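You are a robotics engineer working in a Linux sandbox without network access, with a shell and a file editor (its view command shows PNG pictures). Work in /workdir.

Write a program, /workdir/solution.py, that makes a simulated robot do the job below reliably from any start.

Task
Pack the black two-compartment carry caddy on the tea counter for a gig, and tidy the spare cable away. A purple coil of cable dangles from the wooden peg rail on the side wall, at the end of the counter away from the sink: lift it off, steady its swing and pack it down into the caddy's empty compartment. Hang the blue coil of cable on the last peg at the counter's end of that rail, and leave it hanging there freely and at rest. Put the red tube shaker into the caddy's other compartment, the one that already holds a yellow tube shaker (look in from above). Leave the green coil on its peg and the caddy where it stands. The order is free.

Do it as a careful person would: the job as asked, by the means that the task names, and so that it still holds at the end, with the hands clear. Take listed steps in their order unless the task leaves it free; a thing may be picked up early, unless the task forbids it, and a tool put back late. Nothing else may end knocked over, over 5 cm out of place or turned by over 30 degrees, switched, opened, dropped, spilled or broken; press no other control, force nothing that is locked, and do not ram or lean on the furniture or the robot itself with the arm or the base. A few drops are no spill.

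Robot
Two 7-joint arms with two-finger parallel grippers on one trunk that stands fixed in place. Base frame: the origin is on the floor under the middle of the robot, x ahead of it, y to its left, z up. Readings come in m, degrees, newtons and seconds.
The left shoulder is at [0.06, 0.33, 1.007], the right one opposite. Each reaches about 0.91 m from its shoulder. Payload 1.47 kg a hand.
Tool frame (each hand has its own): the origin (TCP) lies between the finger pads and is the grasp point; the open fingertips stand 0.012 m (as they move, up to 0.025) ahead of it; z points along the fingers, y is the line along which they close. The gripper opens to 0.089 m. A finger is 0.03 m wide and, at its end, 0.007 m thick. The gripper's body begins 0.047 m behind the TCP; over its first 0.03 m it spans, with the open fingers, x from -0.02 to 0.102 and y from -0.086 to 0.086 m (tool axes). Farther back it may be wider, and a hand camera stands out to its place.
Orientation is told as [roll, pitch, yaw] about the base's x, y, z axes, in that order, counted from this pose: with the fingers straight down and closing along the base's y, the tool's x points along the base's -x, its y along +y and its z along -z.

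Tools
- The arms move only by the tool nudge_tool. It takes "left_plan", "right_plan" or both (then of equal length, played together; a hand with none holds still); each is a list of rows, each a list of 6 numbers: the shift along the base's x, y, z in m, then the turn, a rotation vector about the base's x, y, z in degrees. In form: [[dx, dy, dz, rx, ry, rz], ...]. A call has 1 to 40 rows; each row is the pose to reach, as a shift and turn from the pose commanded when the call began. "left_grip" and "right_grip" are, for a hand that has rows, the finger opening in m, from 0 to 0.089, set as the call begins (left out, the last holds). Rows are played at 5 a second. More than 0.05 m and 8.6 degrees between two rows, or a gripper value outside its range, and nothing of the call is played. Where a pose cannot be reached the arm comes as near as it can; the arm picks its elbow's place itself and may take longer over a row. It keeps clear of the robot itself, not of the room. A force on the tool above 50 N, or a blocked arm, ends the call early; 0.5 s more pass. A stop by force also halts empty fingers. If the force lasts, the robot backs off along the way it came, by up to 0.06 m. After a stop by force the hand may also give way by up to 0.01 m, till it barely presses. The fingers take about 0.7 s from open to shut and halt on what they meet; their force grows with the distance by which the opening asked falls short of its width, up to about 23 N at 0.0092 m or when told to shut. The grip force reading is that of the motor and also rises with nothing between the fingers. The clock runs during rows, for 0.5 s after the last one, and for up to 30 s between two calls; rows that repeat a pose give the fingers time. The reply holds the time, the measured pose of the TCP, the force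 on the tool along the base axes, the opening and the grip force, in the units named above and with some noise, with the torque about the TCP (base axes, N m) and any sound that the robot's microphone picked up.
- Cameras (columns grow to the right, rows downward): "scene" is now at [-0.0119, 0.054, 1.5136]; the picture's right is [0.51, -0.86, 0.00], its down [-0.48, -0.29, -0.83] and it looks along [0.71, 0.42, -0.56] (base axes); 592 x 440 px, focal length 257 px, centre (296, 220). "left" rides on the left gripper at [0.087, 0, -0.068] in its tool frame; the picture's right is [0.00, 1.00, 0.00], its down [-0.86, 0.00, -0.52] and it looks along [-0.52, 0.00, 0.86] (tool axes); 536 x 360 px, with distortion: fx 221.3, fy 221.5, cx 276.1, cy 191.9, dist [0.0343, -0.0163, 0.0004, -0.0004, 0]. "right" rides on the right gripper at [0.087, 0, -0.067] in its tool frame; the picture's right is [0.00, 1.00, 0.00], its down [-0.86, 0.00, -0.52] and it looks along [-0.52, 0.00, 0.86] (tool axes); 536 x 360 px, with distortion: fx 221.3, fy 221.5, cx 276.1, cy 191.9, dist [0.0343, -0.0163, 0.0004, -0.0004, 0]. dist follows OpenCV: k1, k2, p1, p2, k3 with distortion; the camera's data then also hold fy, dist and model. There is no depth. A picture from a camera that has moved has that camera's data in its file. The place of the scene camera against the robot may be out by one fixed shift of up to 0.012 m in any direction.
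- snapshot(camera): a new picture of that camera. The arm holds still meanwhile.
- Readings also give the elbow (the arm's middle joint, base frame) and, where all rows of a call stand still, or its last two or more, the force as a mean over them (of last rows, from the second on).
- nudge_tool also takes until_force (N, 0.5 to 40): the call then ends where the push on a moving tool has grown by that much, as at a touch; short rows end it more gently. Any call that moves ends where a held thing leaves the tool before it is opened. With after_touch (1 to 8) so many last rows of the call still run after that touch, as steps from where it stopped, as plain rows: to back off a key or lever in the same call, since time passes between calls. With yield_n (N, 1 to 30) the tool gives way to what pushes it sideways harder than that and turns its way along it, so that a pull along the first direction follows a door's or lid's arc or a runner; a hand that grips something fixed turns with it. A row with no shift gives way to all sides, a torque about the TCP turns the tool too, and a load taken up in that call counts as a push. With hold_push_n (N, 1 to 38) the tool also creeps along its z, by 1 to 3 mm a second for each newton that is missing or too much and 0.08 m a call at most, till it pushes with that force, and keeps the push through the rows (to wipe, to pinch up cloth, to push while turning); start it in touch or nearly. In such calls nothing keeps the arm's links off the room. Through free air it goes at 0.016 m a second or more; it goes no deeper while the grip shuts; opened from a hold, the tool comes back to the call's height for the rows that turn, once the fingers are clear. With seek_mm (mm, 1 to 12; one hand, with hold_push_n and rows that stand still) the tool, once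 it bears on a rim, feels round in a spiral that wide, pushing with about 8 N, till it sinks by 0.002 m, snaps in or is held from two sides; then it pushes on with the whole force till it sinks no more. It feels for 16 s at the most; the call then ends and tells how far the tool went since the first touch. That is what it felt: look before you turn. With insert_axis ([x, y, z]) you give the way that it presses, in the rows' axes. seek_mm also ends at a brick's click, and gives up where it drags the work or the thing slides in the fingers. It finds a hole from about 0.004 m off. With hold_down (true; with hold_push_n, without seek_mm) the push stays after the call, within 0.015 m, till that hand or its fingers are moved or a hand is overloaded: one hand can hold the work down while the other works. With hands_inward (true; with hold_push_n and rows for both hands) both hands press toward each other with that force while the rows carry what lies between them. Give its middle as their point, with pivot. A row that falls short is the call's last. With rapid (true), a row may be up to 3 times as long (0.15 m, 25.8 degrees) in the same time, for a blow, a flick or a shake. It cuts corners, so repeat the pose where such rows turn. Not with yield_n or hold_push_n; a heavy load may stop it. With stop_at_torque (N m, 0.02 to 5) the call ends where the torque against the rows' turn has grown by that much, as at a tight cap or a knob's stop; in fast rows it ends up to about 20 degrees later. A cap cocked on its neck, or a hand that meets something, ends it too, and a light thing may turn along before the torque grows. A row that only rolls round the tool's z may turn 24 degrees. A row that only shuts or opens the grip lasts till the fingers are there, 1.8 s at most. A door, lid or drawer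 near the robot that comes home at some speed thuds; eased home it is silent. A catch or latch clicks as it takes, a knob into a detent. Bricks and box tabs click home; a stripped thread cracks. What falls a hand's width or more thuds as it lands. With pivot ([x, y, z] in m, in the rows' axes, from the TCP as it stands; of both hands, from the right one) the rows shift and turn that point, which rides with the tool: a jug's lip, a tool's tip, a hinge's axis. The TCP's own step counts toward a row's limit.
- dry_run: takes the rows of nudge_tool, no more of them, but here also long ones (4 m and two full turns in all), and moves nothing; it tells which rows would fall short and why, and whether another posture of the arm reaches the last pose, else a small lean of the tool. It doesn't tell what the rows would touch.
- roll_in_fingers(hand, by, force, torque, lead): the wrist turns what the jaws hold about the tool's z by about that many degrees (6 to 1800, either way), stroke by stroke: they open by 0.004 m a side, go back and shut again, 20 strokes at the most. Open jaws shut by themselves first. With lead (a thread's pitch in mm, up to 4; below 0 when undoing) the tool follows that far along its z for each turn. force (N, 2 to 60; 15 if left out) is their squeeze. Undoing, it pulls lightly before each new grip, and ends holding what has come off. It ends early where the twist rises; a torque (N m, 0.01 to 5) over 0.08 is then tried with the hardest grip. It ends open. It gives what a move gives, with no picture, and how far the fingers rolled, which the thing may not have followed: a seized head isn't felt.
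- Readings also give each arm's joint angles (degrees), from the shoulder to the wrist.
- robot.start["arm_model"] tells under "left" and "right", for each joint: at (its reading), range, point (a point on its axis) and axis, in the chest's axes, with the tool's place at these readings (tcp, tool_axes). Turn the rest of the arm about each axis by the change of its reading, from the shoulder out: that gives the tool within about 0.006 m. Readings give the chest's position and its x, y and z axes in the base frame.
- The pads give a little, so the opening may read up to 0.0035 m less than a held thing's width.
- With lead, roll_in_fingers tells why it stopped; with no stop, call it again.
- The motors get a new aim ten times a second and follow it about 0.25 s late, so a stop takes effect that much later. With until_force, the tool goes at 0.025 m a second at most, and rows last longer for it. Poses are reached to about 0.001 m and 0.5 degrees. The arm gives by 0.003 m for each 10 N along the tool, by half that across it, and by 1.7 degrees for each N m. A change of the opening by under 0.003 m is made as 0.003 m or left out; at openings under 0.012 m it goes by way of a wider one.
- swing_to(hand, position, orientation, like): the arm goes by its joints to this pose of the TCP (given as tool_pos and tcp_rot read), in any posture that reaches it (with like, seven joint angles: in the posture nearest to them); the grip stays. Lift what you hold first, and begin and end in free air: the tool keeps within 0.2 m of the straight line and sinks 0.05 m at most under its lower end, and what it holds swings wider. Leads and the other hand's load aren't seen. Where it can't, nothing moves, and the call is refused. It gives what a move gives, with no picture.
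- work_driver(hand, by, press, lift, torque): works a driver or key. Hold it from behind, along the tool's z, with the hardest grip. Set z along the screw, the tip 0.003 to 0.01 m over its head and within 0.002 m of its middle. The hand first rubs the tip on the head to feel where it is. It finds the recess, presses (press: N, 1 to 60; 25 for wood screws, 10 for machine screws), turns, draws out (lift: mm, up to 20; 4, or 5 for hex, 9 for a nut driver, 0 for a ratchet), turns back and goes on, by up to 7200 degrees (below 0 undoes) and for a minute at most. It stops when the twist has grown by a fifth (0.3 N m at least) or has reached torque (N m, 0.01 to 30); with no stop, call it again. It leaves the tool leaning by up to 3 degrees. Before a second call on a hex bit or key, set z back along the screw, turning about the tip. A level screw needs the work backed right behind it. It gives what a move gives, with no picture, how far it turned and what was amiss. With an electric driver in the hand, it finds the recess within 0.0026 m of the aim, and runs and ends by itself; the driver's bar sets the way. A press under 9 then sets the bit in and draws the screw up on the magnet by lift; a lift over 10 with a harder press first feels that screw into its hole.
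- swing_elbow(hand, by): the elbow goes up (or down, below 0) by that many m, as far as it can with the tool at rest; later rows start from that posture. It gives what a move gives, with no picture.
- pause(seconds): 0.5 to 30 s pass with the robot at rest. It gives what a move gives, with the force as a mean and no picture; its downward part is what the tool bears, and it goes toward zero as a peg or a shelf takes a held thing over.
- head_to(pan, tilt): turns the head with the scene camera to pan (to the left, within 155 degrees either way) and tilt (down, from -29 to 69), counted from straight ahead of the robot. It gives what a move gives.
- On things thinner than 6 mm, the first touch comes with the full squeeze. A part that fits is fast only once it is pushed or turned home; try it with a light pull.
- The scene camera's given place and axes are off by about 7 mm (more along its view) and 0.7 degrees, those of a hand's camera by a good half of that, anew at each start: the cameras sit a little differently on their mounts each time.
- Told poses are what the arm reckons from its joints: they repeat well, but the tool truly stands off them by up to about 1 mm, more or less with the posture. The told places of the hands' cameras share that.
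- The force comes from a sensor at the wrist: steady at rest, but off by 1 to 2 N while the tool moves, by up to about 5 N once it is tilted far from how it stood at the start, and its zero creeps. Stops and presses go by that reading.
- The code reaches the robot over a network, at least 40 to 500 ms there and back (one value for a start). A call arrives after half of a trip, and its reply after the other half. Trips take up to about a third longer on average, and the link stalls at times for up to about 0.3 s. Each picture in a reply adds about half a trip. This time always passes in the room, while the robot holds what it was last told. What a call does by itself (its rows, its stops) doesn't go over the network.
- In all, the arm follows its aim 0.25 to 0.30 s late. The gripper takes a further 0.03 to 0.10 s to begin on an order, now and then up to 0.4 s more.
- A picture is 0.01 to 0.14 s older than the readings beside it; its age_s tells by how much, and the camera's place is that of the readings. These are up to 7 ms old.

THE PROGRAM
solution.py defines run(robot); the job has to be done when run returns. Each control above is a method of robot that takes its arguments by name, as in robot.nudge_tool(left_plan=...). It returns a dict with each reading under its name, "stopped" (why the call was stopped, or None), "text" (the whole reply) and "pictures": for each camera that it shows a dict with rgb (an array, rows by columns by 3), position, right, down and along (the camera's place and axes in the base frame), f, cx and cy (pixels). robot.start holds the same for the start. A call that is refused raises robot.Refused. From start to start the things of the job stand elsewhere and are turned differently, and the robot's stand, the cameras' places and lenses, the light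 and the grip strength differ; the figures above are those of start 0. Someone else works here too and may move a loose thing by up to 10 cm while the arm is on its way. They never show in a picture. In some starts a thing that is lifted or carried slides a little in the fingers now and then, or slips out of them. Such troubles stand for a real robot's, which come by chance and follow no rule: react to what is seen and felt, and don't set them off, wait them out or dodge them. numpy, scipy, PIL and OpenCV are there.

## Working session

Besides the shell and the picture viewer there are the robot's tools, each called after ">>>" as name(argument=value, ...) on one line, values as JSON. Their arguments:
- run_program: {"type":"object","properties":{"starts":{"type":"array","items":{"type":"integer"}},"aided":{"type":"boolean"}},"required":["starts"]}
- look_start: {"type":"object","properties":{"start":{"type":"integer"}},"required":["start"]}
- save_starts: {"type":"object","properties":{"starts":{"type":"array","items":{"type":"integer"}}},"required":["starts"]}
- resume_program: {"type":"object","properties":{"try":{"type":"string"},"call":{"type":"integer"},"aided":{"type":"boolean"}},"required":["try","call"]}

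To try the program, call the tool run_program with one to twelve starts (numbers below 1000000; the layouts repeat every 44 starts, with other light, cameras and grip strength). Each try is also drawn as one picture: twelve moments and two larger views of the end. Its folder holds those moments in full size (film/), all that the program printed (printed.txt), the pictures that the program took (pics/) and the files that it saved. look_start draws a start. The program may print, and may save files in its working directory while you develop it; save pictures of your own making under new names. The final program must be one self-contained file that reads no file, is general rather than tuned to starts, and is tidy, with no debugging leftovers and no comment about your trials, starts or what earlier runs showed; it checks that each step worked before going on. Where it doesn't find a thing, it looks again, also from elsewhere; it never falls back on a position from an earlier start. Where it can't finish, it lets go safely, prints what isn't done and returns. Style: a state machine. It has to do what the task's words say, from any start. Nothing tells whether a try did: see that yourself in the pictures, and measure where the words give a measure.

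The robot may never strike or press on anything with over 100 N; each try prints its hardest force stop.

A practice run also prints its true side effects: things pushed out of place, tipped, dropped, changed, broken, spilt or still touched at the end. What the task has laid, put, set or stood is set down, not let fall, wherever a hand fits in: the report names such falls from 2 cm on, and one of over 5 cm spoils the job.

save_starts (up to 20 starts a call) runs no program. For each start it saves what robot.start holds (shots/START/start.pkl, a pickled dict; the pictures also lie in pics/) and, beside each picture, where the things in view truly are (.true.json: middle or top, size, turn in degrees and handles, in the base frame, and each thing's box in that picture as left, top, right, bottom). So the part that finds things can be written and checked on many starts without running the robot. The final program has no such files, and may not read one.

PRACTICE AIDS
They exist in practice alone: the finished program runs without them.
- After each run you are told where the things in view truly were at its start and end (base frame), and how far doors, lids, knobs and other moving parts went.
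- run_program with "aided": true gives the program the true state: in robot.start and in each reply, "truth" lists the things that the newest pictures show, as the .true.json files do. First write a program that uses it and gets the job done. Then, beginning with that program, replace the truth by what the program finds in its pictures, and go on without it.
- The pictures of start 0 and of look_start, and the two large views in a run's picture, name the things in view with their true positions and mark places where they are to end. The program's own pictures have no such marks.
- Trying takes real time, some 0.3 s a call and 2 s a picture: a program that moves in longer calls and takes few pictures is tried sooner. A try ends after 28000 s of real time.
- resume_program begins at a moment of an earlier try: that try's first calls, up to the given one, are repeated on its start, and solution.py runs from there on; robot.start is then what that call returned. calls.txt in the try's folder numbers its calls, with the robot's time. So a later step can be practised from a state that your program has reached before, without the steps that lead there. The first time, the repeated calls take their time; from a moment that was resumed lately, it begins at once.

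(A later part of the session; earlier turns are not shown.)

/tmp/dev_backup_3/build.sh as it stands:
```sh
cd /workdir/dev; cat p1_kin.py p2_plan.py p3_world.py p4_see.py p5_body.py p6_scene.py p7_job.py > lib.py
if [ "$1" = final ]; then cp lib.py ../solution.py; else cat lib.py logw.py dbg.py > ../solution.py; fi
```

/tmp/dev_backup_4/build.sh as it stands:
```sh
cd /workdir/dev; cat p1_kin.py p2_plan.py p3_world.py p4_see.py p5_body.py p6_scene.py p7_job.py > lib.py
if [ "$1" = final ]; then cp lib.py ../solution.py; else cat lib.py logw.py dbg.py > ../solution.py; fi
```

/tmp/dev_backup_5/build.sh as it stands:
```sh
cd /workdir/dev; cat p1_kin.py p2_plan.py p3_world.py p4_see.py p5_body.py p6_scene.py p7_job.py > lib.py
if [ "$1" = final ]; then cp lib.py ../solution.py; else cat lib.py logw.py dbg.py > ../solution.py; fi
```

```bash
cd /workdir/dev; sed -n 290,540p p7_job.py; cat f4.py
```

```text
        for view in views:
            if view.camera == "scene":
                scene.follow_caddy(view)
        self.views += views
        return self.choose

    def search(self):
        """Looks for the thing at work from several places."""
        outlooks = [OVER_THE_END, self.over_the_caddy(), *FURTHER_OUTLOOKS]
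        if self.name in COILS:
            outlooks.insert(0 if self.name == "purple" else 2, BEFORE_THE_RAIL)
        views = []
        self.tries[self.name] += 1
        for outlook in outlooks:
            views += self.look_from(*outlook)
            self.scene.update(views, [self.name])
            if self.scene.things[self.name] is not None:
                return self.choose
        print(f"the {self.name} thing wasn't found")
        self.tries[self.name] = MOST_TRIES
        return self.choose

    def choose(self):
        """Takes up the next part of the job that is open and can be done."""
        scene = self.scene
        for name in GOALS:
            blocked = scene.hangs("purple") if name == "blue" else scene.yellow is None
            if not scene.is_done(name) and not blocked and self.tries[name] < MOST_TRIES:
                self.name, self.inspected = name, False
                return self.search if scene.things[name] is None else self.plan
        self.name = None
        return self.finish if self.inspected else self.inspect

    def plan(self):
        """Chooses a hand and a grasp, searching harder while there is none."""
        self.tries[self.name] += 1
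        self.sequel, self.pinches = (), 0
        for self.effort in range(3):
            hand, grasp, self.aside = self.best_course()
            if hand:
                postures, _, costs = self.planner(hand, self.name).entries(self.landings(hand, grasp, self.aside), 200)
                self.grasp, self.sequel, self.effort = grasp, postures[costs < costs.min(initial=99) + 0.6], 0
                self.employ(hand)
                return self.approach
        print(f"no arm reaches the {self.name} thing with a grasp that is of use")
        self.effort = 0
        self.tries[self.name] += MOST_TRIES // 3
        if self.tries[self.name] < MOST_TRIES:
            self.scene.things[self.name] = None
        return self.choose

    def approach(self):
        """Goes in front of the thing and looks again, until it is seen where the way leads."""
        body, hand, scene = self.body, self.hand, self.scene
        body.grip(hand, COIL_OPENING if self.name in COILS else SHAKER_OPENING)
        for belief, tolerance in ((1, 0.004), (0.5, 0.003), (0.5, 0.005), (0.5, 0.009)):
            before = scene.things[self.name]
            self.go(self.takings)
            scene.update([body.view(hand)], GOALS, self.name)
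            after = scene.things[self.name]
            if after is None or not alike(before, after):
                print("   approach: moved", after is not None and np.round(1000 * (after - before)[:3, 3]))
                return self.choose
            shift = belief * (after - before)[:3, 3]
            scene.things[self.name] = pose(before[:3, 3] + shift, after[:3, :3])
            print("   approach", np.round(1000 * shift))
            if np.linalg.norm(shift) < tolerance:
                self.way_in, self.way_out = moved(self.way_in, shift), moved(self.way_out, shift)
                return self.take
        raise Stuck("the thing isn't seen twice in the same place")

    def take(self):
        """Brings the fingers round the thing, shuts them and lifts it clear; a poor pinch is tried anew further along."""
        body, hand, thing = self.body, self.hand, self.scene.things[self.name]
        try:
            for target in self.way_in[1:]:
                self.move(target, 0.012, 4)
            there = Sighting([self.hand_view()], self.scene.shapes[self.name], thing)
            print("   there", round(there.fit, 2), round(there.shown, 2))
            if there.fit < -0.3:
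                raise Stuck("the thing isn't seen between the fingers")
            body.grip(hand, 0)
            print("   width", body.opening(hand))
            if not self.has_hold():
                raise Stuck(f"the fingers shut to {body.opening(hand):.3f} m")
        except Stuck:
            self.back_out()
            raise
        if self.name in COILS and not self.scene.hangs(self.name) and self.pinches < 3 and body.opening(hand) > COIL_SEATED:
            self.pinches += 1
            self.back_out()
            return self.approach
        if self.name == "red":
            meant = self.way_in[-1] @ np.linalg.inv(self.grasp)
            axes = frame(thing[:3, 2] * np.sign(thing[:3, 2] @ meant[:3, 2]), meant[:3, 0])
            self.grasp = np.linalg.inv(pose(thing[:3, 3], axes)) @ self.way_in[-1]
            self.grasp[:3, 3] -= self.grasp[:3, 1] * (self.grasp[:3, 1] @ self.grasp[:3, 3])
        self.looks = self.in_hand(self.hand_view(), np.linalg.inv(self.grasp))
        self.holding, self.setbacks, self.scene.things[self.name] = True, 0, None
        for target in self.way_out:
            self.move(target, 0.012, 15)
        return self.steady

    def steady(self):
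        """Holds still until the load is quiet, and checks that it is in the fingers."""
        for _ in range(5):
            before = self.body.force(self.hand)
            self.body.call("pause", seconds=1.0)
            if np.linalg.norm(self.body.force(self.hand) - before) < 0.6:
                break
        if not self.has_hold():
            raise Stuck("the fingers are empty after the lift")
        if self.has_slid() and self.name == "red" and not self.setbacks and (np.abs(self.grasp[:3, 3]) > SHAKER_HELD).any():
            return self.put_back
        if self.name != "blue":
            self.scene.follow_caddy(self.body.view("scene"))
        return self.carry

    def put_back(self):
        """Returns a shaker that has nearly slid out of the fingers to where it was, so that it can be taken anew."""
        rise = (COUNTER_TOP - underside(self.name, self.way_in[-1] @ np.linalg.inv(self.grasp))) * Z
        way = moved(self.way_in, rise)
        self.way_in = np.array([self.body.tool(self.hand), shifted(way[-1], 0.015 * Z), way[-1]])
        self.way_out, self.aside = way[-2::-1], self.hand
        return self.lower

    def carry(self):
        """Takes the thing above its place, and looks again how it lies in the fingers."""
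        for _ in range(4):
            self.go(partial(self.landings, aside=self.aside), self.name, thing_balls(self.name, np.linalg.inv(self.grasp)))
            if not self.has_hold():
                raise Stuck("the fingers are empty after the carry")
            if not self.has_slid():
                break
        return self.lower

    def lower(self):
        """Brings the thing down until its place bears it, or as far as the hand fits in."""
        body, hand, seat = self.body, self.hand, self.way_in[-1]
        short, self.laden = 0, body.force(hand)[2]
        if self.name != "blue" and not self.aside:
            short = underside(self.name, seat @ np.linalg.inv(self.grasp)) - COUNTER_TOP - CADDY_FLOOR
        lowest, passed = seat[2, 3] - (0.025 if short < 0.007 else 0), [self.way_in[0]]
        try:
            for target in self.way_in[1:-1]:
                stopped = body.move(hand, target, 0.015, until_force=4)
                if np.linalg.norm(difference(body.tool(hand), target)[0]) > 0.012:
                    raise Stuck(stopped or "the arm falls short of the place")
                passed.append(target)
            last = np.inf
            for _ in range(3):
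                here = body.tool(hand)
                touched = body.move(hand, shifted(here, (lowest - here[2, 3]) * Z), 0.005, until_force=3)
                above = body.tool(hand)[2, 3] - seat[2, 3]
                print("   lower", bool(touched), round(above, 4), round(short, 3), body.force(hand))
                if not self.has_hold():
                    raise Stuck("the fingers are empty on the way down")
                if not touched and short < 0.007:
                    raise Stuck("nothing bears the thing where its place was seen")
                if above < 0.008 or (above < 0.03 and above + short < 0.045 and last - above < 0.003):
                    return self.release
                last = above
            raise Stuck(f"the thing is stopped {above:.3f} m above its place")
        except Stuck:
            self.failures[self.name].append(seat)
            for target in passed[::-1]:
                body.move(hand, target, 0.015)
            raise

    def release(self):
        """Lets go, draws back, and looks where the thing has come to rest."""
        body, hand, scene = self.body, self.hand, self.scene
        place = scene.things[self.name] = body.tool(hand) @ np.linalg.inv(self.grasp)
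        if self.name != "blue" and not self.aside:
            scene.things[self.name] = shifted(place, (COUNTER_TOP + CADDY_FLOOR - underside(self.name, place)) * Z)
        offset = body.tool(hand)[:3, 3] - self.way_in[-1, :3, 3]
        way = np.array([body.tool(hand)] + [shifted(target, offset * 0.5 ** i) for i, target in enumerate(self.way_out)])
        least = max(COIL_RELEASE, body.opening(hand) + 0.016) if self.name in COILS else SHAKER_RELEASE
        obstacles = self.obstacles(hand, self.name, False)
        body.grip(hand, max((opening for opening in least + np.arange(0, 0.021, 0.004)
                             if obstacles.gap_along(way[None], hand_balls(opening))[0] > 0.006), default=least))
        self.holding = False
        self.draw_back(list(way[1:]))
        for _ in range(5):
            before = scene.things[self.name]
            body.call("pause", seconds=1.3)
            scene.update([body.view(hand)], [self.name], self.name)
            after = scene.things[self.name]
            print("   rest", after is not None and np.round(1000 * (after - before)[:3, 3]), scene.is_done(self.name))
            if after is None or np.linalg.norm((after - before)[:3, 3]) < 0.003:
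                break
        return self.choose

    def recover(self):
        """After trouble: goes on with what is still held, else looks afresh where things are."""
        if self.scene is None or self.hand is None:
            return self.orient if self.scene is None else self.survey
        if self.holding and self.has_hold():
            self.tries[self.name] += 1
            self.setbacks += 1
            if self.setbacks % 2 == 0:
                self.aside = None if self.aside else self.hand
            return self.steady if self.setbacks < 8 else self.give_up
        self.holding = False
        if self.scene.caddy is None:
            return self.survey
        self.body.call("pause", seconds=2.0)
        self.scene.update([self.body.view(self.hand), self.body.view("scene")], GOALS, self.name)
        return self.choose

    def inspect(self):
        """Looks at the result from above the caddy, which also takes the hand clear of everything."""
        self.inspected = True
        views = self.look_from(*self.over_the_caddy())
        self.scene.follow_caddy(views[-1])
        self.scene.update(views, GOALS)
        return self.choose

    def give_up(self):
        """Sets a held thing straight down where something bears it, lets go, and lifts the hand away."""
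        body, hand = self.body, self.hand
        try:
            if self.holding and self.has_hold():
                here = body.tool(hand)
                if not body.move(hand, shifted(here, (COUNTER_TOP - here[2, 3]) * Z), 0.01, until_force=4):
                    raise Stuck("nothing bears the thing, so it stays in the hand")
                body.grip(hand, min(body.opening(hand) + 0.02, MAX_OPENING))
            if hand:
                body.move(hand, moved(body.tool(hand)[None], 0.02 * Z, back=0.08)[0], until_force=10)
        except Stuck as trouble:
            print(f"letting go: {trouble}")
        return self.finish

    def finish(self):
        """Tells what isn't done."""
        missing = [text for name, text in GOALS.items() if self.scene is None or not self.scene.is_done(name)]
        print("not done: " + "; ".join(missing) if missing else "done")


def run(robot):
    Job(robot).run()
from f2 import *
import builtins
# offline plan of the red (or all) on true scenes
def plan(J,name):
    out=[]; lib.print=lambda *a: out.append(' '.join(map(str,a)).strip()[:40]); J.name=name; J.employ=lambda h:setattr(J,'hand',h); t=time.time(); st=J.plan()
    g=J.grasp
    return '%s | %s | %.0fs'%('; '.join(out),'' if st.__name__!='approach' else 'aside %s tilt %.0f d %.3f s %.3f'%(J.aside,np.degrees(np.arccos(abs(g[2,2]))),0.06-g[2,3],np.hypot(*g[:2,3])) ,time.time()-t)
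if __name__=='__main__':
  for s in map(int,sys.argv[2:]):
    J=true_job(s)
    if J is None: print(s,'no caddy'); continue
    for name in sys.argv[1].split(','):
        if name=='blue': J.scene.things['purple']=J.scene.caddy@leaning(0.083,0.02,0)
        if name=='red': packed_scene(J)
        print(s,plan(J,name),flush=True)
```

```bash
cd /workdir/dev; cp -r /workdir/dev /tmp/dev_backup_6; sh build.sh; (timeout 550 python f4.py purple $(seq 0 21) > /tmp/f4a.txt 2>&1 &) ; timeout 550 python f4.py purple $(seq 22 40) 42 43 > /tmp/f4b.txt 2>&1; sleep 5; cat /tmp/f4a.txt /tmp/f4b.txt | cut -c1-150
```

```text
0 plan purple left 0.76 0 | aside None tilt 30 d 0.068 s 0.086 | 7s
1 plan purple right 0.76 0 | aside None tilt 30 d 0.068 s 0.086 | 14s
2 plan purple left 0.76 0 | aside None tilt 30 d 0.068 s 0.086 | 7s
3 plan purple right 0.76 0 | aside None tilt 30 d 0.068 s 0.086 | 14s
4 plan purple right 0.76 0 | aside None tilt 30 d 0.068 s 0.086 | 14s
5 plan purple left 3.92 0 | aside None tilt 45 d 0.068 s 0.086 | 7s
6 plan purple left 0.76 0 | aside None tilt 30 d 0.068 s 0.086 | 7s
7 plan purple right 0.76 0 | aside None tilt 30 d 0.068 s 0.086 | 12s
8 plan purple left 0.76 0 | aside None tilt 30 d 0.068 s 0.086 | 7s
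9 plan purple left 0.76 0 | aside None tilt 30 d 0.068 s 0.086 | 8s
10 plan purple left 0.76 0 | aside None tilt 30 d 0.068 s 0.086 | 6s
11 plan purple left 0.76 0 | aside None tilt 30 d 0.068 s 0.086 | 6s
12 plan purple left 0.76 0 | aside None tilt 30 d 0.068 s 0.086 | 6s
13 plan purple right 0.76 0 | aside None tilt 30 d 0.068 s 0.086 | 14s
14 plan purple left 0.76 0 | aside None tilt 30 d 0.068 s 0.086 | 8s
15 plan purple left 0.76 0 | aside None tilt 30 d 0.068 s 0.086 | 7s
16 plan purple right 0.76 0 | aside None tilt 30 d 0.068 s 0.086 | 12s
17 plan purple left 0.8 0 | aside None tilt 30 d 0.068 s 0.086 | 5s
18 plan purple right 0.76 0 | aside None tilt 30 d 0.068 s 0.086 | 12s
19 plan purple right 0.76 0 | aside None tilt 30 d 0.068 s 0.086 | 13s
20 plan purple left 0.76 0 | aside None tilt 30 d 0.068 s 0.086 | 6s
21 plan purple left 0.76 0 | aside None tilt 30 d 0.068 s 0.086 | 7s
22 plan purple right 0.76 0 | aside None tilt 30 d 0.068 s 0.086 | 15s
23 plan purple right 0.76 0 | aside None tilt 30 d 0.068 s 0.086 | 15s
24 plan purple right 0.76 0 | aside None tilt 30 d 0.068 s 0.086 | 14s
25 plan purple left 0.76 0 | aside None tilt 30 d 0.068 s 0.086 | 6s
26 plan purple left 0.76 0 | aside None tilt 30 d 0.068 s 0.086 | 7s
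27 plan purple left 0.78 0 | aside None tilt 30 d 0.068 s 0.086 | 7s
28 plan purple right 0.76 0 | aside None tilt 30 d 0.068 s 0.086 | 13s
29 plan purple right 0.76 0 | aside None tilt 30 d 0.068 s 0.086 | 14s
30 plan purple left 0.76 0 | aside None tilt 30 d 0.068 s 0.086 | 7s
31 plan purple right 0.93 0 | aside None tilt 45 d 0.068 s 0.086 | 16s
32 plan purple left 0.76 0 | aside None tilt 30 d 0.068 s 0.086 | 8s
33 plan purple left 0.81 0 | aside None tilt 45 d 0.068 s 0.086 | 7s
34 plan purple left 0.76 0 | aside None tilt 30 d 0.068 s 0.086 | 5s
35 plan purple left 0.76 0 | aside None tilt 30 d 0.068 s 0.086 | 7s
36 plan purple right 0.76 0 | aside None tilt 30 d 0.068 s 0.086 | 14s
37 plan purple right 0.76 0 | aside None tilt 30 d 0.068 s 0.086 | 12s
38 plan purple left 0.8 0 | aside None tilt 30 d 0.068 s 0.086 | 6s
39 plan purple right 0.76 0 | aside None tilt 30 d 0.068 s 0.086 | 13s
40 plan purple left 0.77 0 | aside None tilt 30 d 0.068 s 0.086 | 5s
42 plan purple left 0.76 0 | aside None tilt 30 d 0.068 s 0.086 | 6s
43 plan purple right 0.76 0 | aside None tilt 30 d 0.068 s 0.086 | 11s
```

```bash
cd /workdir/dev; cat f2.py | head -60; cat dl.py | head -40; ls ../shots | tr '\n' ' '
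```

```text
from f1 import *
def packed_scene(J):
    J.scene.things['purple']=J.scene.caddy@leaning(0.083,0.02,0); J.scene.things['blue']=J.scene.room@pose([0,0.03,1.3],frame(Y,Z))
if __name__=='__main__':
  for s in map(int,sys.argv[1:]):
    J=true_job(s); packed_scene(J); R=np.linalg.inv(J.scene.room)
    print(s,{k:apply(R,v[:3,3])[:2] for k,v in dict(caddy=J.scene.caddy,mach=J.scene.machine,ket=J.scene.kettle,red=J.scene.things['red']).items()})
    for h in HANDS:
        r=sample_red(J,h,40000)
        c=sorted([x for x in r if x[3]>30],key=lambda x:-x[0]); done=[]
        for x in c:
            if all(abs(x[4][1]-y[1])>12 or abs(x[4][4]-y[4])>0.006 for y in done) and len(done)<4: done.append(x[4]); print('  ',h,'hand %.3f arm %.3f elbow %.0f'%x[1:4],x[4])
from lib import *
import lib,pickle,json,sys,time
from viz import room as true_room_
from mont import montage
ALL=[x for x in range(44) if x!=41]
def true_room(s):
    R,o=true_room_(s); return pose(o,R)
def robot_balls(st,r):
    chest=pose(st['chest position'],np.array(st['chest axes']).T); B=[]
    for h in('left','right'):
        a=Arm(h,st['arm_model'][h],chest); L=a.links(r[h+'_joint angles']); hb=hand_balls(r[h+'_opening'])
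        T=pose(r[h+'_tool_pos'],Rotation.from_euler('xyz',r[h+'_tcp_rot'],degrees=True).as_matrix()@TOOL_DOWN)
        B+=[np.c_[arm_centres(a,L)[0],ARM_BALLS[:,4]+0.012],np.c_[carried(T[None],hb)[0],hb[:,3]+0.004]]
    return np.concatenate(B)
def start_views(s,cams=('scene','left','right')):
    st=pickle.load(open(f'/workdir/shots/{s}/start.pkl','rb')); B=robot_balls(st,st)
    V=[View(c,st['pictures'][c],white_balance(st['pictures'][c]['rgb']),B) for c in cams]
    for v,c in zip(V,cams): v.rgb=st['pictures'][c]['rgb']
    return V
def err(T,E):
    d=np.linalg.inv(T)@E; return np.r_[d[:3,3]*1000,np.degrees(np.arctan2(d[1,0],d[0,0]))]
def mismatch(v,room):
    W,H=v.size; u,w=np.meshgrid(np.arange(W,dtype=float),np.arange(H,dtype=float)); rays=v.rays(u,w).reshape(-1,3)
    a,b=room_surfaces(v.position,rays.T,stand_in(room)[None]); lab=(a+2*b).reshape(H,W)
    im=cv2.undistort(v.rgb,v.lens,np.array([0.0343,-0.0163,0,0,0])*(v.trust==1))[...,::-1].copy(); im=(255*(im/255)**0.7).astype(np.uint8)
    wood,teal=v.maps['wood']*v.free,v.maps['teal']*v.free
    im[((lab==1)&(wood<-0.3))|((lab==2)&(teal<-0.3))]=(255,0,255); im[((lab!=1)&(wood>0.3))|((lab!=2)&(teal>0.3))]=(0,255,0)
    im[v.free<0.5]//=3
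    return im
def run_views(folder):
    st,log=pickle.load(open(folder+'/log.pkl','rb'))[:2]; last=st; out=[]
    for n,k,r in log:
        if 'left_tool_pos' in r: last=r
        if n=='snapshot':
            c=k['camera']; v=View(c,r['pictures'][c],white_balance(st['pictures'][c]['rgb']),robot_balls(st,last)); v.rgb=r['pictures'][c]['rgb']; v.truth=r.get('truth'); v.cam=c; v.read=last; out.append(v)
    return out
def truths(folder,s):
    st,log=pickle.load(open(folder+'/log.pkl','rb'))[:2]; R=true_room(s); D={}
    L=list(st.get('truth',[]))
    for n,k,r in log: L+=r.get('truth',[])
0 1 10 11 12 13 14 15 16 17 18 19 2 20 21 22 23 24 25 26 27 28 29 3 30 31 32 33 34 35 36 37 38 39 4 40 42 43 5 6 7 8 9 
```

>>> run_program(starts=[220,221,222,223,224,225,226,227,228,229,230,231])

```text
start 220: the program ran to its end; ended at 295 s after 105 calls; force stops 0; side effects: none; picture: runs/023_start220/film.png
truly, at the start (base frame, m): coiled cable middle [0.37, 0.546, 1.297], turned 0.0 degrees; coiled cable middle [0.58, 0.401, 0.921], turned 180.0 degrees; right cable peg top [0.37, 0.505, 1.374], turned 0.0 degrees; tube shaker middle [0.737, 0.42, 0.97], turned 24.0 degrees; carry caddy middle [0.583, 0.091, 1.015], turned 90.0 degrees
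truly, at the end (base frame, m): coiled cable middle [0.538, 0.083, 1.0], turned 31.0 degrees; caddy top [0.526, 0.091, 0.914], turned 90.0 degrees; coiled cable middle [0.367, 0.524, 1.301], turned -179.0 degrees; tube shaker middle [0.64, 0.157, 0.974], turned 142.0 degrees; caddy top [0.643, 0.091, 0.914], turned 90.0 degrees; carry caddy middle [0.584, 0.091, 1.015], turned 90.0 degrees; coffee machine pod lever middle [0.785, 0.211, 1.145], turned to -0.0 degrees (shut 0.0, open 95.0); tube shaker middle [0.668, -0.043, 0.974], turned 0.0 degrees
truly, parts that move: coffee machine pod lever turns from 0 (shut) to 95 (open) degrees: -0 at the start, -0 to -0 on the way, -0 at the end; kettle lid turns from 0 (shut) to 82 (open) degrees: -0 at the start, -0 to -0 on the way, -0 at the end; kettle switch turns from 0 (shut) to 14 (open) degrees: -0 at the start, -0 to -0 on the way, -0 at the end; coffee machine brew button slides from 0 (shut) to 2 (open) mm: -0 at the start, -0 to -0 on the way, -0 at the end; top tea counter drawer slides from 0 (shut) to 475 (open) mm: 0 at the start, 0 to 0 on the way, 0 at the end; second tea counter drawer slides from 0 (shut) to 475 (open) mm: 0 at the start, 0 to 0 on the way, 0 at the end
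done

start 221: the program ran to its end; ended at 310 s after 110 calls; force stops 0; side effects: shaker on the floor; picture: runs/023_start221/film.png
truly, at the start (base frame, m): coiled cable middle [0.719, 0.054, 1.297], turned -45.0 degrees; coiled cable middle [0.762, -0.199, 0.921], turned 135.0 degrees; right cable peg top [0.689, 0.025, 1.374], turned -45.0 degrees; tube shaker middle [0.897, -0.287, 0.97], turned -78.0 degrees; coiled cable middle [0.393, 0.379, 1.297], turned -45.0 degrees; carry caddy middle [0.545, -0.421, 1.015], turned 45.0 degrees; tube shaker middle [0.51, -0.575, 0.974], turned -45.0 degrees
truly, at the end (base frame, m): coiled cable middle [0.513, -0.385, 1.0], turned 109.0 degrees; caddy top [0.504, -0.38, 0.914], turned 45.0 degrees; coiled cable middle [0.683, 0.019, 1.305], turned 133.0 degrees; right cable peg top [0.689, 0.025, 1.374], turned -45.0 degrees; tube shaker middle [0.57, -0.052, 0.024], turned 18.0 degrees; coiled cable middle [0.393, 0.379, 1.297], turned -45.0 degrees; carry caddy middle [0.545, -0.421, 1.015], turned 45.0 degrees; coffee machine pod lever middle [0.773, -0.479, 1.145], turned to -0.0 degrees (shut 0.0, open 95.0); tube shaker middle [0.51, -0.575, 0.974], turned -45.0 degrees
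truly, parts that move: coffee machine pod lever turns from 0 (shut) to 95 (open) degrees: -0 at the start, -0 to -0 on the way, -0 at the end; kettle switch turns from 0 (shut) to 14 (open) degrees: -0 at the start, -0 to -0 on the way, -0 at the end; kettle lid turns from 0 (shut) to 82 (open) degrees: -0 at the start, -0 to -0 on the way, -0 at the end; coffee machine brew button slides from 0 (shut) to 2 (open) mm: -0 at the start, -0 to -0 on the way, -0 at the end; top tea counter drawer slides from 0 (shut) to 475 (open) mm: 0 at the start, 0 to 0 on the way, 0 at the end; second tea counter drawer slides from 0 (shut) to 475 (open) mm: 0 at the start, 0 to 0 on the way, 0 at the end
carry (red): stopped in row 8 (right hand): the held thing left the tool; the commanded pose is now the measur | the red thing wasn't found | not done: the red shaker isn't in the yellow shaker's compartment

start 222: the program ran to its end; ended at 348 s after 121 calls; force stops 0; side effects: none; picture: runs/023_start222/film.png
truly, at the start (base frame, m): coiled cable middle [0.37, 0.496, 1.297], turned 0.0 degrees; coiled cable middle [0.58, 0.279, 0.921], turned 180.0 degrees; right cable peg top [0.37, 0.455, 1.374], turned 0.0 degrees; tube shaker middle [0.725, 0.325, 0.97], turned -7.0 degrees
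truly, at the end (base frame, m): coiled cable middle [0.547, -0.034, 1.002], turned -134.0 degrees; caddy top [0.525, -0.031, 0.914], turned 90.0 degrees; coiled cable middle [0.366, 0.473, 1.3], turned -179.0 degrees; right cable peg top [0.37, 0.455, 1.374], turned 0.0 degrees; tube shaker middle [0.667, 0.011, 0.974], turned -8.0 degrees; caddy top [0.642, -0.031, 0.914], turned 90.0 degrees; carry caddy middle [0.583, -0.031, 1.015], turned 90.0 degrees; coffee machine pod lever middle [0.785, 0.089, 1.145], turned to -0.0 degrees (shut 0.0, open 95.0); tube shaker middle [0.668, -0.165, 0.974], turned 0.0 degrees
truly, parts that move: coffee machine pod lever turns from 0 (shut) to 95 (open) degrees: -0 at the start, -0 to -0 on the way, -0 at the end; kettle switch turns from 0 (shut) to 14 (open) degrees: -0 at the start, -0 to -0 on the way, -0 at the end; kettle lid turns from 0 (shut) to 82 (open) degrees: -0 at the start, -0 to -0 on the way, -0 at the end; coffee machine brew button slides from 0 (shut) to 2 (open) mm: -0 at the start, -0 to -0 on the way, -0 at the end; top tea counter drawer slides from 0 (shut) to 475 (open) mm: 0 at the start, 0 to 0 on the way, 0 at the end; second tea counter drawer slides from 0 (shut) to 475 (open) mm: 0 at the start, 0 to 0 on the way, 0 at the end
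done

start 223: the program ran to its end; ended at 287 s after 94 calls; force stops 0; side effects: none; picture: runs/023_start223/film.png
truly, at the start (base frame, m): coiled cable middle [0.719, 0.054, 1.297], turned -45.0 degrees; coiled cable middle [0.674, -0.26, 0.921], turned -50.0 degrees; right cable peg top [0.689, 0.025, 1.374], turned -45.0 degrees; tube shaker middle [0.768, -0.413, 0.97], turned -50.0 degrees; coiled cable middle [0.393, 0.379, 1.297], turned -45.0 degrees; carry caddy middle [0.477, -0.489, 1.015], turned 45.0 degrees; tube shaker middle [0.441, -0.644, 0.974], turned -45.0 degrees; coffee machine pod lever middle [0.704, -0.548, 1.145], turned to -0.0 degrees (shut 0.0, open 95.0)
truly, at the end (base frame, m): coiled cable middle [0.441, -0.466, 1.0], turned 94.0 degrees; caddy top [0.435, -0.448, 0.914], turned 45.0 degrees; coiled cable middle [0.704, 0.043, 1.299], turned -49.0 degrees; right cable peg top [0.689, 0.025, 1.374], turned -45.0 degrees; tube shaker middle [0.525, -0.548, 0.974], turned 128.0 degrees; coiled cable middle [0.393, 0.379, 1.297], turned -45.0 degrees; carry caddy middle [0.477, -0.49, 1.015], turned 45.0 degrees; coffee machine pod lever middle [0.704, -0.548, 1.145], turned to -0.0 degrees (shut 0.0, open 95.0); tube shaker middle [0.441, -0.644, 0.974], turned -45.0 degrees
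truly, parts that move: coffee machine pod lever turns from 0 (shut) to 95 (open) degrees: -0 at the start, -0 to -0 on the way, -0 at the end; kettle lid turns from 0 (shut) to 82 (open) degrees: -0 at the start, -0 to -0 on the way, -0 at the end; kettle switch turns from 0 (shut) to 14 (open) degrees: -0 at the start, -0 to -0 on the way, -0 at the end; coffee machine brew button slides from 0 (shut) to 2 (open) mm: -0 at the start, -0 to -0 on the way, -0 at the end; top tea counter drawer slides from 0 (shut) to 475 (open) mm: 0 at the start, 0 to 0 on the way, 0 at the end; second tea counter drawer slides from 0 (shut) to 475 (open) mm: 0 at the start, 0 to 0 on the way, 0 at the end
done

start 224: the program ran to its end; ended at 367 s after 131 calls; force stops 0; side effects: none; picture: runs/023_start224/film.png
truly, at the start (base frame, m): coiled cable middle [0.648, 0.054, 1.297], turned -45.0 degrees; caddy top [0.435, -0.421, 0.914], turned 45.0 degrees; coiled cable middle [0.726, -0.186, 0.921], turned 111.0 degrees; right cable peg top [0.619, 0.025, 1.374], turned -45.0 degrees; tube shaker middle [0.942, -0.255, 0.97], turned -25.0 degrees; coiled cable middle [0.323, 0.379, 1.297], turned -45.0 degrees; carry caddy middle [0.477, -0.463, 1.015], turned 45.0 degrees; tube shaker middle [0.441, -0.617, 0.974], turned -45.0 degrees; coffee machine pod lever middle [0.704, -0.521, 1.145], turned to -0.0 degrees (shut 0.0, open 95.0)
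truly, at the end (base frame, m): coiled cable middle [0.443, -0.431, 1.0], turned 178.0 degrees; caddy top [0.435, -0.422, 0.914], turned 45.0 degrees; coiled cable middle [0.638, 0.042, 1.299], turned -82.0 degrees; right cable peg top [0.619, 0.025, 1.374], turned -45.0 degrees; tube shaker middle [0.523, -0.503, 0.974], turned -50.0 degrees; coiled cable middle [0.323, 0.379, 1.297], turned -45.0 degrees; carry caddy middle [0.477, -0.463, 1.015], turned 45.0 degrees; coffee machine pod lever middle [0.704, -0.521, 1.145], turned to -0.0 degrees (shut 0.0, open 95.0); tube shaker middle [0.442, -0.618, 0.974], turned -45.0 degrees
truly, parts that move: coffee machine pod lever turns from 0 (shut) to 95 (open) degrees: -0 at the start, -0 to -0 on the way, -0 at the end; coffee machine brew button slides from 0 (shut) to 2 (open) mm: -0 at the start, -0 to -0 on the way, -0 at the end; top tea counter drawer slides from 0 (shut) to 475 (open) mm: 0 at the start, 0 to 0 on the way, 0 at the end; kettle switch turns from 0 (shut) to 14 (open) degrees: -0 at the start, -0 to -0 on the way, -0 at the end; kettle lid turns from 0 (shut) to 82 (open) degrees: -0 at the start, -0 to -0 on the way, -0 at the end; second tea counter drawer slides from 0 (shut) to 475 (open) mm: 0 at the start, 0 to 0 on the way, 0 at the end
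done

start 225: the program ran to its end; ended at 748 s after 268 calls; force stops 0; side effects: none; picture: runs/023_start225/film.png
truly, at the start (base frame, m): coiled cable middle [0.42, 0.496, 1.297], turned 0.0 degrees; coiled cable middle [0.62, 0.265, 0.921], turned 180.0 degrees; tube shaker middle [0.859, 0.248, 0.97], turned 147.0 degrees; tube shaker middle [0.57, 0.063, 0.974], turned 176.0 degrees
truly, at the end (base frame, m): coiled cable middle [0.755, -0.128, 1.004], turned 94.0 degrees; caddy top [0.711, -0.082, 0.914], turned -95.0 degrees; coiled cable middle [0.42, 0.476, 1.302], turned -178.0 degrees; right cable peg top [0.42, 0.455, 1.374], turned 0.0 degrees; tube shaker middle [0.583, -0.088, 0.974], turned 98.0 degrees; tube shaker middle [0.581, 0.065, 0.974], turned 175.0 degrees; carry caddy middle [0.653, -0.077, 1.015], turned -95.0 degrees; coffee machine pod lever middle [0.876, 0.13, 1.145], turned to -0.0 degrees (shut 0.0, open 95.0)
truly, parts that move: coffee machine pod lever turns from 0 (shut) to 95 (open) degrees: -0 at the start, -0 to -0 on the way, -0 at the end; kettle lid turns from 0 (shut) to 82 (open) degrees: -0 at the start, -0 to -0 on the way, -0 at the end; kettle switch turns from 0 (shut) to 14 (open) degrees: -0 at the start, -0 to -0 on the way, -0 at the end; top tea counter drawer slides from 0 (shut) to 475 (open) mm: 0 at the start, 0 to 0 on the way, 0 at the end; coffee machine brew button slides from 0 (shut) to 2 (open) mm: -0 at the start, -0 to -0 on the way, -0 at the end; second tea counter drawer slides from 0 (shut) to 475 (open) mm: 0 at the start, 0 to 0 on the way, 0 at the end
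lower (purple): stopped in row 9 (left hand): the force on the tool changed by as much as was asked; the comma | lower (purple): the thing is stopped 0.030 m above its place | done

start 226: the program ran to its end; ended at 470 s after 151 calls; force stops 0; side effects: none; picture: runs/023_start226/film.png
truly, at the start (base frame, m): coiled cable middle [0.37, 0.496, 1.297], turned 0.0 degrees; coiled cable middle [0.58, 0.246, 0.921], turned 180.0 degrees; right cable peg top [0.37, 0.455, 1.374], turned 0.0 degrees; tube shaker middle [0.747, 0.4, 0.97], turned -61.0 degrees; tube shaker middle [0.667, -0.198, 0.974], turned 0.0 degrees; carry caddy middle [0.583, -0.064, 1.015], turned 90.0 degrees
truly, at the end (base frame, m): coiled cable middle [0.536, -0.07, 0.998], turned -143.0 degrees; caddy top [0.525, -0.064, 0.914], turned 90.0 degrees; coiled cable middle [0.369, 0.483, 1.301], turned -174.0 degrees; right cable peg top [0.37, 0.455, 1.374], turned 0.0 degrees; tube shaker middle [0.66, 0.0, 0.974], turned 27.0 degrees; caddy top [0.642, -0.064, 0.914], turned 90.0 degrees; carry caddy middle [0.584, -0.064, 1.015], turned 90.0 degrees; coffee machine pod lever middle [0.785, 0.056, 1.145], turned to -0.0 degrees (shut 0.0, open 95.0); tube shaker middle [0.668, -0.198, 0.974], turned 0.0 degrees
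truly, parts that move: coffee machine pod lever turns from 0 (shut) to 95 (open) degrees: -0 at the start, -0 to -0 on the way, -0 at the end; kettle lid turns from 0 (shut) to 82 (open) degrees: -0 at the start, -0 to -0 on the way, -0 at the end; kettle switch turns from 0 (shut) to 14 (open) degrees: -0 at the start, -0 to -0 on the way, -0 at the end; coffee machine brew button slides from 0 (shut) to 2 (open) mm: -0 at the start, -0 to -0 on the way, -0 at the end; top tea counter drawer slides from 0 (shut) to 475 (open) mm: 0 at the start, 0 to 0 on the way, 0 at the end; second tea counter drawer slides from 0 (shut) to 475 (open) mm: 0 at the start, 0 to 0 on the way, 0 at the end
carry (red): stopped in row 11 (left hand): the held thing left the tool; the commanded pose is now the measur | done

start 227: the program ran to its end; ended at 420 s after 135 calls; force stops 0; side effects: none; picture: runs/023_start227/film.png
truly, at the start (base frame, m): coiled cable middle [0.648, 0.054, 1.297], turned -45.0 degrees; caddy top [0.357, -0.456, 0.914], turned 45.0 degrees; coiled cable middle [0.665, -0.247, 0.921], turned -138.0 degrees; right cable peg top [0.619, 0.025, 1.374], turned -45.0 degrees; tube shaker middle [0.808, -0.315, 0.97], turned -25.0 degrees; carry caddy middle [0.398, -0.497, 1.015], turned 45.0 degrees; coffee machine pod lever middle [0.626, -0.556, 1.145], turned to -0.0 degrees (shut 0.0, open 95.0); tube shaker middle [0.363, -0.652, 0.974], turned -45.0 degrees
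truly, at the end (base frame, m): coiled cable middle [0.356, -0.462, 0.998], turned 60.0 degrees; caddy top [0.357, -0.456, 0.914], turned 45.0 degrees; coiled cable middle [0.639, 0.041, 1.299], turned 139.0 degrees; right cable peg top [0.619, 0.025, 1.374], turned -45.0 degrees; tube shaker middle [0.783, -0.503, 0.973], turned 108.0 degrees; carry caddy middle [0.398, -0.497, 1.015], turned 45.0 degrees; coffee machine pod lever middle [0.626, -0.556, 1.145], turned to -0.0 degrees (shut 0.0, open 95.0); tube shaker middle [0.363, -0.652, 0.974], turned -45.0 degrees
truly, parts that move: coffee machine pod lever turns from 0 (shut) to 95 (open) degrees: -0 at the start, -0 to -0 on the way, -0 at the end; kettle lid turns from 0 (shut) to 82 (open) degrees: -0 at the start, -0 to -0 on the way, -0 at the end; kettle switch turns from 0 (shut) to 14 (open) degrees: -0 at the start, -0 to -0 on the way, 0 at the end; coffee machine brew button slides from 0 (shut) to 2 (open) mm: -0 at the start, -0 to -0 on the way, -0 at the end; top tea counter drawer slides from 0 (shut) to 475 (open) mm: 0 at the start, 0 to 0 on the way, 0 at the end; second tea counter drawer slides from 0 (shut) to 475 (open) mm: 0 at the start, 0 to 0 on the way, 0 at the end
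carry (red): stopped in row 16 (right hand): the held thing left the tool; the commanded pose is now the measu | no arm reaches the red thing with a grasp that is of use | no arm reaches the red thing with a grasp that is of use | ..5.. | not done: the red shaker isn't in the yellow shaker's compartment

start 228: the program ran to its end; ended at 362 s after 119 calls; force stops 0; side effects: none; picture: runs/023_start228/film.png
truly, at the start (base frame, m): coiled cable middle [0.42, 0.496, 1.297], turned 0.0 degrees; coiled cable middle [0.63, 0.369, 0.921], turned 180.0 degrees; tube shaker middle [0.802, 0.425, 0.97], turned -7.0 degrees
truly, at the end (base frame, m): coiled cable middle [0.592, 0.051, 1.004], turned -17.0 degrees; caddy top [0.575, 0.059, 0.914], turned 90.0 degrees; coiled cable middle [0.419, 0.471, 1.303], turned -178.0 degrees; right cable peg top [0.42, 0.455, 1.374], turned 0.0 degrees; tube shaker middle [0.714, 0.185, 0.974], turned -154.0 degrees; carry caddy middle [0.633, 0.059, 1.015], turned 90.0 degrees; coffee machine pod lever middle [0.835, 0.179, 1.145], turned to -0.0 degrees (shut 0.0, open 95.0); tube shaker middle [0.718, -0.075, 0.974], turned 0.0 degrees
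truly, parts that move: coffee machine pod lever turns from 0 (shut) to 95 (open) degrees: -0 at the start, -0 to -0 on the way, -0 at the end; kettle switch turns from 0 (shut) to 14 (open) degrees: -0 at the start, -0 to -0 on the way, -0 at the end; kettle lid turns from 0 (shut) to 82 (open) degrees: -0 at the start, -0 to -0 on the way, -0 at the end; top tea counter drawer slides from 0 (shut) to 475 (open) mm: 0 at the start, 0 to 0 on the way, 0 at the end; second tea counter drawer slides from 0 (shut) to 475 (open) mm: 0 at the start, 0 to 0 on the way, 0 at the end
carry (red): stopped in row 12 (left hand): the held thing left the tool; the commanded pose is now the measur | steady (red): the fingers are empty after the lift | done

start 229: the program ran to its end; ended at 344 s after 106 calls; force stops 0; side effects: none; picture: runs/023_start229/film.png
truly, at the start (base frame, m): coiled cable middle [0.86, 0.337, 1.297], turned -45.0 degrees; caddy top [0.599, -0.143, 0.914], turned 45.0 degrees; coiled cable middle [0.906, 0.073, 0.921], turned -32.0 degrees; right cable peg top [0.831, 0.308, 1.374], turned -45.0 degrees; tube shaker middle [1.034, -0.043, 0.97], turned -40.0 degrees; tube shaker middle [0.605, -0.338, 0.974], turned -45.0 degrees; carry caddy middle [0.641, -0.184, 1.015], turned 45.0 degrees
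truly, at the end (base frame, m): coiled cable middle [0.613, -0.151, 1.0], turned 45.0 degrees; caddy top [0.6, -0.143, 0.914], turned 45.0 degrees; coiled cable middle [0.847, 0.322, 1.302], turned -42.0 degrees; right cable peg top [0.831, 0.308, 1.374], turned -45.0 degrees; tube shaker middle [1.034, -0.043, 0.97], turned -40.0 degrees; carry caddy middle [0.641, -0.185, 1.015], turned 45.0 degrees; tube shaker middle [0.606, -0.339, 0.974], turned -45.0 degrees; coffee machine pod lever middle [0.868, -0.242, 1.145], turned to -0.0 degrees (shut 0.0, open 95.0)
truly, parts that move: coffee machine pod lever turns from 0 (shut) to 95 (open) degrees: -0 at the start, -0 to -0 on the way, -0 at the end; kettle switch turns from 0 (shut) to 14 (open) degrees: -0 at the start, -0 to -0 on the way, -0 at the end; kettle lid turns from 0 (shut) to 82 (open) degrees: -0 at the start, -0 to -0 on the way, -0 at the end; coffee machine brew button slides from 0 (shut) to 2 (open) mm: -0 at the start, -0 to -0 on the way, -0 at the end; top tea counter drawer slides from 0 (shut) to 475 (open) mm: 0 at the start, 0 to 0 on the way, 0 at the end; second tea counter drawer slides from 0 (shut) to 475 (open) mm: 0 at the start, 0 to 0 on the way, 0 at the end
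no arm reaches the red thing with a grasp that is of use | no arm reaches the red thing with a grasp that is of use | no arm reaches the red thing with a grasp that is of use | not done: the red shaker isn't in the yellow shaker's compartment

start 230: the program ran to its end; ended at 402 s after 135 calls; force stops 0; side effects: none; picture: runs/023_start230/film.png
truly, at the start (base frame, m): coiled cable middle [0.47, 0.546, 1.297], turned 0.0 degrees; coiled cable middle [0.68, 0.347, 0.921], turned 180.0 degrees; tube shaker middle [0.846, 0.357, 0.97], turned -59.0 degrees
truly, at the end (base frame, m): coiled cable middle [0.641, 0.031, 1.0], turned -140.0 degrees; caddy top [0.625, 0.037, 0.914], turned 90.0 degrees; coiled cable middle [0.47, 0.531, 1.301], turned -179.0 degrees; right cable peg top [0.47, 0.505, 1.374], turned 0.0 degrees; tube shaker middle [0.765, 0.167, 0.974], turned -117.0 degrees; caddy top [0.742, 0.037, 0.914], turned 90.0 degrees; carry caddy middle [0.684, 0.037, 1.015], turned 90.0 degrees; coffee machine pod lever middle [0.885, 0.157, 1.145], turned to -0.0 degrees (shut 0.0, open 95.0); tube shaker middle [0.768, -0.098, 0.974], turned 0.0 degrees
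truly, parts that move: coffee machine pod lever turns from 0 (shut) to 95 (open) degrees: -0 at the start, -0 to -0 on the way, -0 at the end; kettle lid turns from 0 (shut) to 82 (open) degrees: -0 at the start, -0 to -0 on the way, -0 at the end; coffee machine brew button slides from 0 (shut) to 2 (open) mm: -0 at the start, -0 to -0 on the way, -0 at the end; top tea counter drawer slides from 0 (shut) to 475 (open) mm: 0 at the start, 0 to 0 on the way, 0 at the end; kettle switch turns from 0 (shut) to 14 (open) degrees: -0 at the start, -0 to -0 on the way, -0 at the end; second tea counter drawer slides from 0 (shut) to 475 (open) mm: 0 at the start, 0 to 0 on the way, 0 at the end
done

start 231: the program ran to its end; ended at 282 s after 96 calls; force stops 0; side effects: none; picture: runs/023_start231/film.png
truly, at the start (base frame, m): coiled cable middle [0.37, 0.546, 1.297], turned 0.0 degrees; coiled cable middle [0.58, 0.285, 0.921], turned 180.0 degrees; right cable peg top [0.37, 0.505, 1.374], turned 0.0 degrees; tube shaker middle [0.734, 0.293, 0.97], turned -74.0 degrees
truly, at the end (base frame, m): coiled cable middle [0.534, -0.015, 1.0], turned -134.0 degrees; caddy top [0.525, -0.025, 0.914], turned 90.0 degrees; coiled cable middle [0.373, 0.528, 1.3], turned -179.0 degrees; tube shaker middle [0.665, 0.019, 0.974], turned -90.0 degrees; caddy top [0.642, -0.025, 0.914], turned 90.0 degrees; carry caddy middle [0.584, -0.025, 1.015], turned 90.0 degrees; coffee machine pod lever middle [0.785, 0.095, 1.145], turned to -0.0 degrees (shut 0.0, open 95.0); tube shaker middle [0.668, -0.159, 0.974], turned 0.0 degrees
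truly, parts that move: coffee machine pod lever turns from 0 (shut) to 95 (open) degrees: -0 at the start, -0 to -0 on the way, -0 at the end; kettle lid turns from 0 (shut) to 82 (open) degrees: -0 at the start, -0 to -0 on the way, -0 at the end; kettle switch turns from 0 (shut) to 14 (open) degrees: -0 at the start, -0 to -0 on the way, -0 at the end; coffee machine brew button slides from 0 (shut) to 2 (open) mm: -0 at the start, -0 to -0 on the way, -0 at the end; top tea counter drawer slides from 0 (shut) to 475 (open) mm: 0 at the start, 0 to 0 on the way, 0 at the end; second tea counter drawer slides from 0 (shut) to 475 (open) mm: 0 at the start, 0 to 0 on the way, 0 at the end
done
```

```bash
cd /workdir; for s in 221 227 226 228; do echo == $s; sed -n '/plan red/,$p' runs/023_start$s/trace.txt | cut -c1-90 | tr '\n' ';'; echo; done; cat dev/r18.py; cat dev/r17.py
```

```text
== 221
   plan red right 1.6 0;[approach t=185 call 67];   approach [-3. -3.  0.];   approach [0. 0. 0.];[take t=216 call 74];   there 0.84 0.95;   width 0.0471;[steady t=231 call 81];   in hand [-0. -0.  0.] [-0.  0. -0.];[carry t=233 call 84] cpu 78 mem 336;carry (red): stopped in row 8 (right hand): the held thing left the tool; the commanded po;[recover t=243 call 85];[choose t=245 call 88] cpu 86 mem 353;[search t=245 call 88];the red thing wasn't found;[choose t=297 call 106] cpu 110 mem 477;[inspect t=297 call 106];[choose t=310 call 110] cpu 115 mem 477;[finish t=310 call 110] cpu 115 mem 477;not done: the red shaker isn't in the yellow shaker's compartment;
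== 227
   plan red right 0.52 0;[approach t=269 call 104];   approach [3. 3. 0.];[take t=287 call 108];   there 0.9 0.88;   width 0.0467;[steady t=301 call 115];   in hand [-0.  0. -2.] [0. 0. 0.];[carry t=302 call 118] cpu 100 mem 346;carry (red): stopped in row 16 (right hand): the held thing left the tool; the commanded p;[recover t=312 call 119];[choose t=315 call 122] cpu 108 mem 346;[plan t=315 call 122];   plan red None inf 0;   detour 0.09 inf None right;   plan red None inf 1;   detour 0.09 inf None right;   plan red None inf 2;   detour 0.09 inf None right;no arm reaches the red thing with a grasp that is of use;[choose t=315 call 122] cpu 151 mem 377;[search t=315 call 122];[choose t=352 call 127] cpu 155 mem 377;[plan t=352 call 127];   plan red None inf 0;   detour 0.09 inf None right;   plan red None inf 1;   detour 0.09 inf None right;   plan red None inf 2;   detour 0.09 inf None right;no arm reaches the red thing with a grasp that is of use;[choose t=352 call 127] cpu 193 mem 377;[search t=352 call 127];[choose t=385 call 131] cpu 196 mem 377;[plan t=385 call 131];   plan red None inf 0;   detour 0.09 inf None right;   plan red None inf 1;   detour 0.09 inf None right;   plan red None inf 2;   detour 0.09 inf None right;no arm reaches the red thing with a grasp that is of use;[choose t=385 call 131] cpu 230 mem 377;[inspect t=385 call 131];   caddy [-1.  1.  0.] 1.0 0.8 1.0;[choose t=420 call 135] cpu 233 mem 377;[finish t=420 call 135] cpu 233 mem 377;not done: the red shaker isn't in the yellow shaker's compartment;
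== 226
   plan red left 2.37 0;[approach t=191 call 71];   approach [-2. -3.  0.];[take t=245 call 76];   there 0.79 0.95;   width 0.0476;[steady t=259 call 83];   in hand [ 0.  0. -0.] [-0.  0.  0.];   caddy [ 1. -0.  0.] 0.0 0.81 1.0;[carry t=261 call 86] cpu 111 mem 342;carry (red): stopped in row 11 (left hand): the held thing left the tool; the commanded po;[recover t=273 call 88];[choose t=276 call 91] cpu 120 mem 343;[plan t=276 call 91];   plan red None inf 0;   detour 1.44 0.3 left right;[approach t=276 call 91];   approach [-1.  4.  0.];   approach [-0.  0.  0.];[take t=321 call 97];   there 0.81 0.89;   width 0.0467;[steady t=336 call 104];   in hand [ 0. -0.  1.] [-0. -0. -0.];   caddy [ 2. -2.  0.] 1.0 0.81 0.95;[carry t=337 call 107] cpu 166 mem 343;   in hand [ 0.  0. -3.] [0. 1. 0.];[lower t=346 call 109];   lower True -0.0008 0 [-1.1  0.8  0. ];[release t=352 call 111];   out 1.0 0.0759;   rest [-8.  8.  1.] False;   rest [-0. -0.  0.] False;[choose t=363 call 117] cpu 173 mem 344;[plan t=363 call 117];   plan red left 1.8 0;[approach t=363 call 117];   approach [ 9. -9.  0.];   approach [ 0. -0.  0.];[take t=408 call 122];   there 0.51 0.76;   width 0.0476;[steady t=422 call 129];   in hand [ 0. -0.  1.] [-0.  1.  0.];   caddy [ 2. -3.  0.] -0.0 0.79 0.8;[carry t=424 call 132] cpu 222 mem 344;   in hand [ 4.  0. -1.] [0. 1. 0.];[lower t=437 call 136];   lower True 0.0007 -0.0 [ 0.1 -0.8  0.7];[release t=446 call 139];   out 1.1 0.0557;   out 1.1 0.0557;   out 1.1 0.0557;   rest [0. 0. 0.] True;[choose t=458 call 145] cpu 229 mem 344;[inspect t=458 call 145];[choose t=470 call 151] cpu 231 mem 344;[finish t=470 call 151] cpu 231 mem 344;done;
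== 228
   plan red left 5.31 0;   detour 1.72 0.2 left left;[approach t=175 call 67];   approach [-8. -0.  0.];   approach [-1. -1.  0.];[take t=221 call 73];   there 0.85 0.88;   width 0.0472;[steady t=235 call 80];   in hand [0. 0. 2.] [ 0. -0. -0.];   caddy [ 1. -1.  0.] 0.0 0.79 1.0;[carry t=236 call 83] cpu 94 mem 355;carry (red): stopped in row 12 (left hand): the held thing left the tool; the commanded po;[recover t=243 call 84];[steady t=243 call 84];steady (red): the fingers are empty after the lift;[recover t=244 call 85];[choose t=247 call 88] cpu 99 mem 355;[plan t=247 call 88];   plan red left 2.71 0;[approach t=247 call 88];   approach [-3. -2.  0.];[take t=292 call 92];   there 0.79 0.98;   width 0.048;[steady t=310 call 99];   in hand [-3. -0.  2.] [-0. -3. -0.];   caddy [ 1. -1.  0.] 0.0 0.79 1.0;[carry t=311 call 102] cpu 133 mem 355;   in hand [ 2. -0.  3.] [0. 3. 0.];[lower t=329 call 105];   lower False -0.0001 0.014 [-0.5 -0.2 -1.1];[release t=337 call 108];   out 1.1 0.0604;   out 0.8 0.0604;   out 1.0 0.0604;   rest [0. 0. 0.] True;[choose t=348 call 114] cpu 142 mem 355;[inspect t=348 call 114];[choose t=362 call 119] cpu 145 mem 355;[finish t=362 call 119] cpu 145 mem 355;done;
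import sys
from dl import *
f='../runs/'+sys.argv[1]; c0,c1=int(sys.argv[2]),int(sys.argv[3]); s=int(f.split('start')[1])%44
st,log,states=pickle.load(open(f+'/log.pkl','rb')); S=[x for x in states if x[1]<=c0][-1]; h=S[3]; C=np.linalg.inv(S[5]['caddy']) if len(sys.argv)<5 else np.linalg.inv(true_room(s)); pics=[]
for i in range(c0,c1+1):
    n,k,r=log[i-1]
    if n=='snapshot': pics.append(i); continue
    T=C@pose(r[h+'_tool_pos'],Rotation.from_euler('xyz',r[h+'_tcp_rot'],degrees=True).as_matrix()@TOOL_DOWN)
    print(i,n[:6],'p',T[:3,3],'z',np.round(T[:3,2],2),'y',np.round(T[:3,1],2),'F',r[h+'_ft_force'],'o',r[h+'_opening'],(r['stopped'] or '')[:30])
if pics: sheet(f,pics,scale=1,cols=min(3,len(pics)))
import sys
from dl import *
f='../runs/'+sys.argv[1]; s=int(f.split('start')[1])%44; R=true_room(s); Ri=np.linalg.inv(R)
st,log,states=pickle.load(open(f+'/log.pkl','rb')); last={}
for i,(n,k,r) in enumerate(log):
    for t in r.get('truth',[]):
        if t['name'] in ('carry caddy',)+tuple(sys.argv[2:]) and 'centre' in t:
            key=t['name']; c=apply(Ri,t['centre']); v=np.r_[c,t['yaw']/300,t.get('tilt',0)/300]
            if not any(np.abs(v-o).max()<0.003 for o in last.get(key,[])): 
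                last.setdefault(key,[]).append(v); print(i+1,[x[0]+':'+str(x[2]) for x in states if x[1]<=i][-1],key,c,t['yaw'],t.get('tilt'))
```

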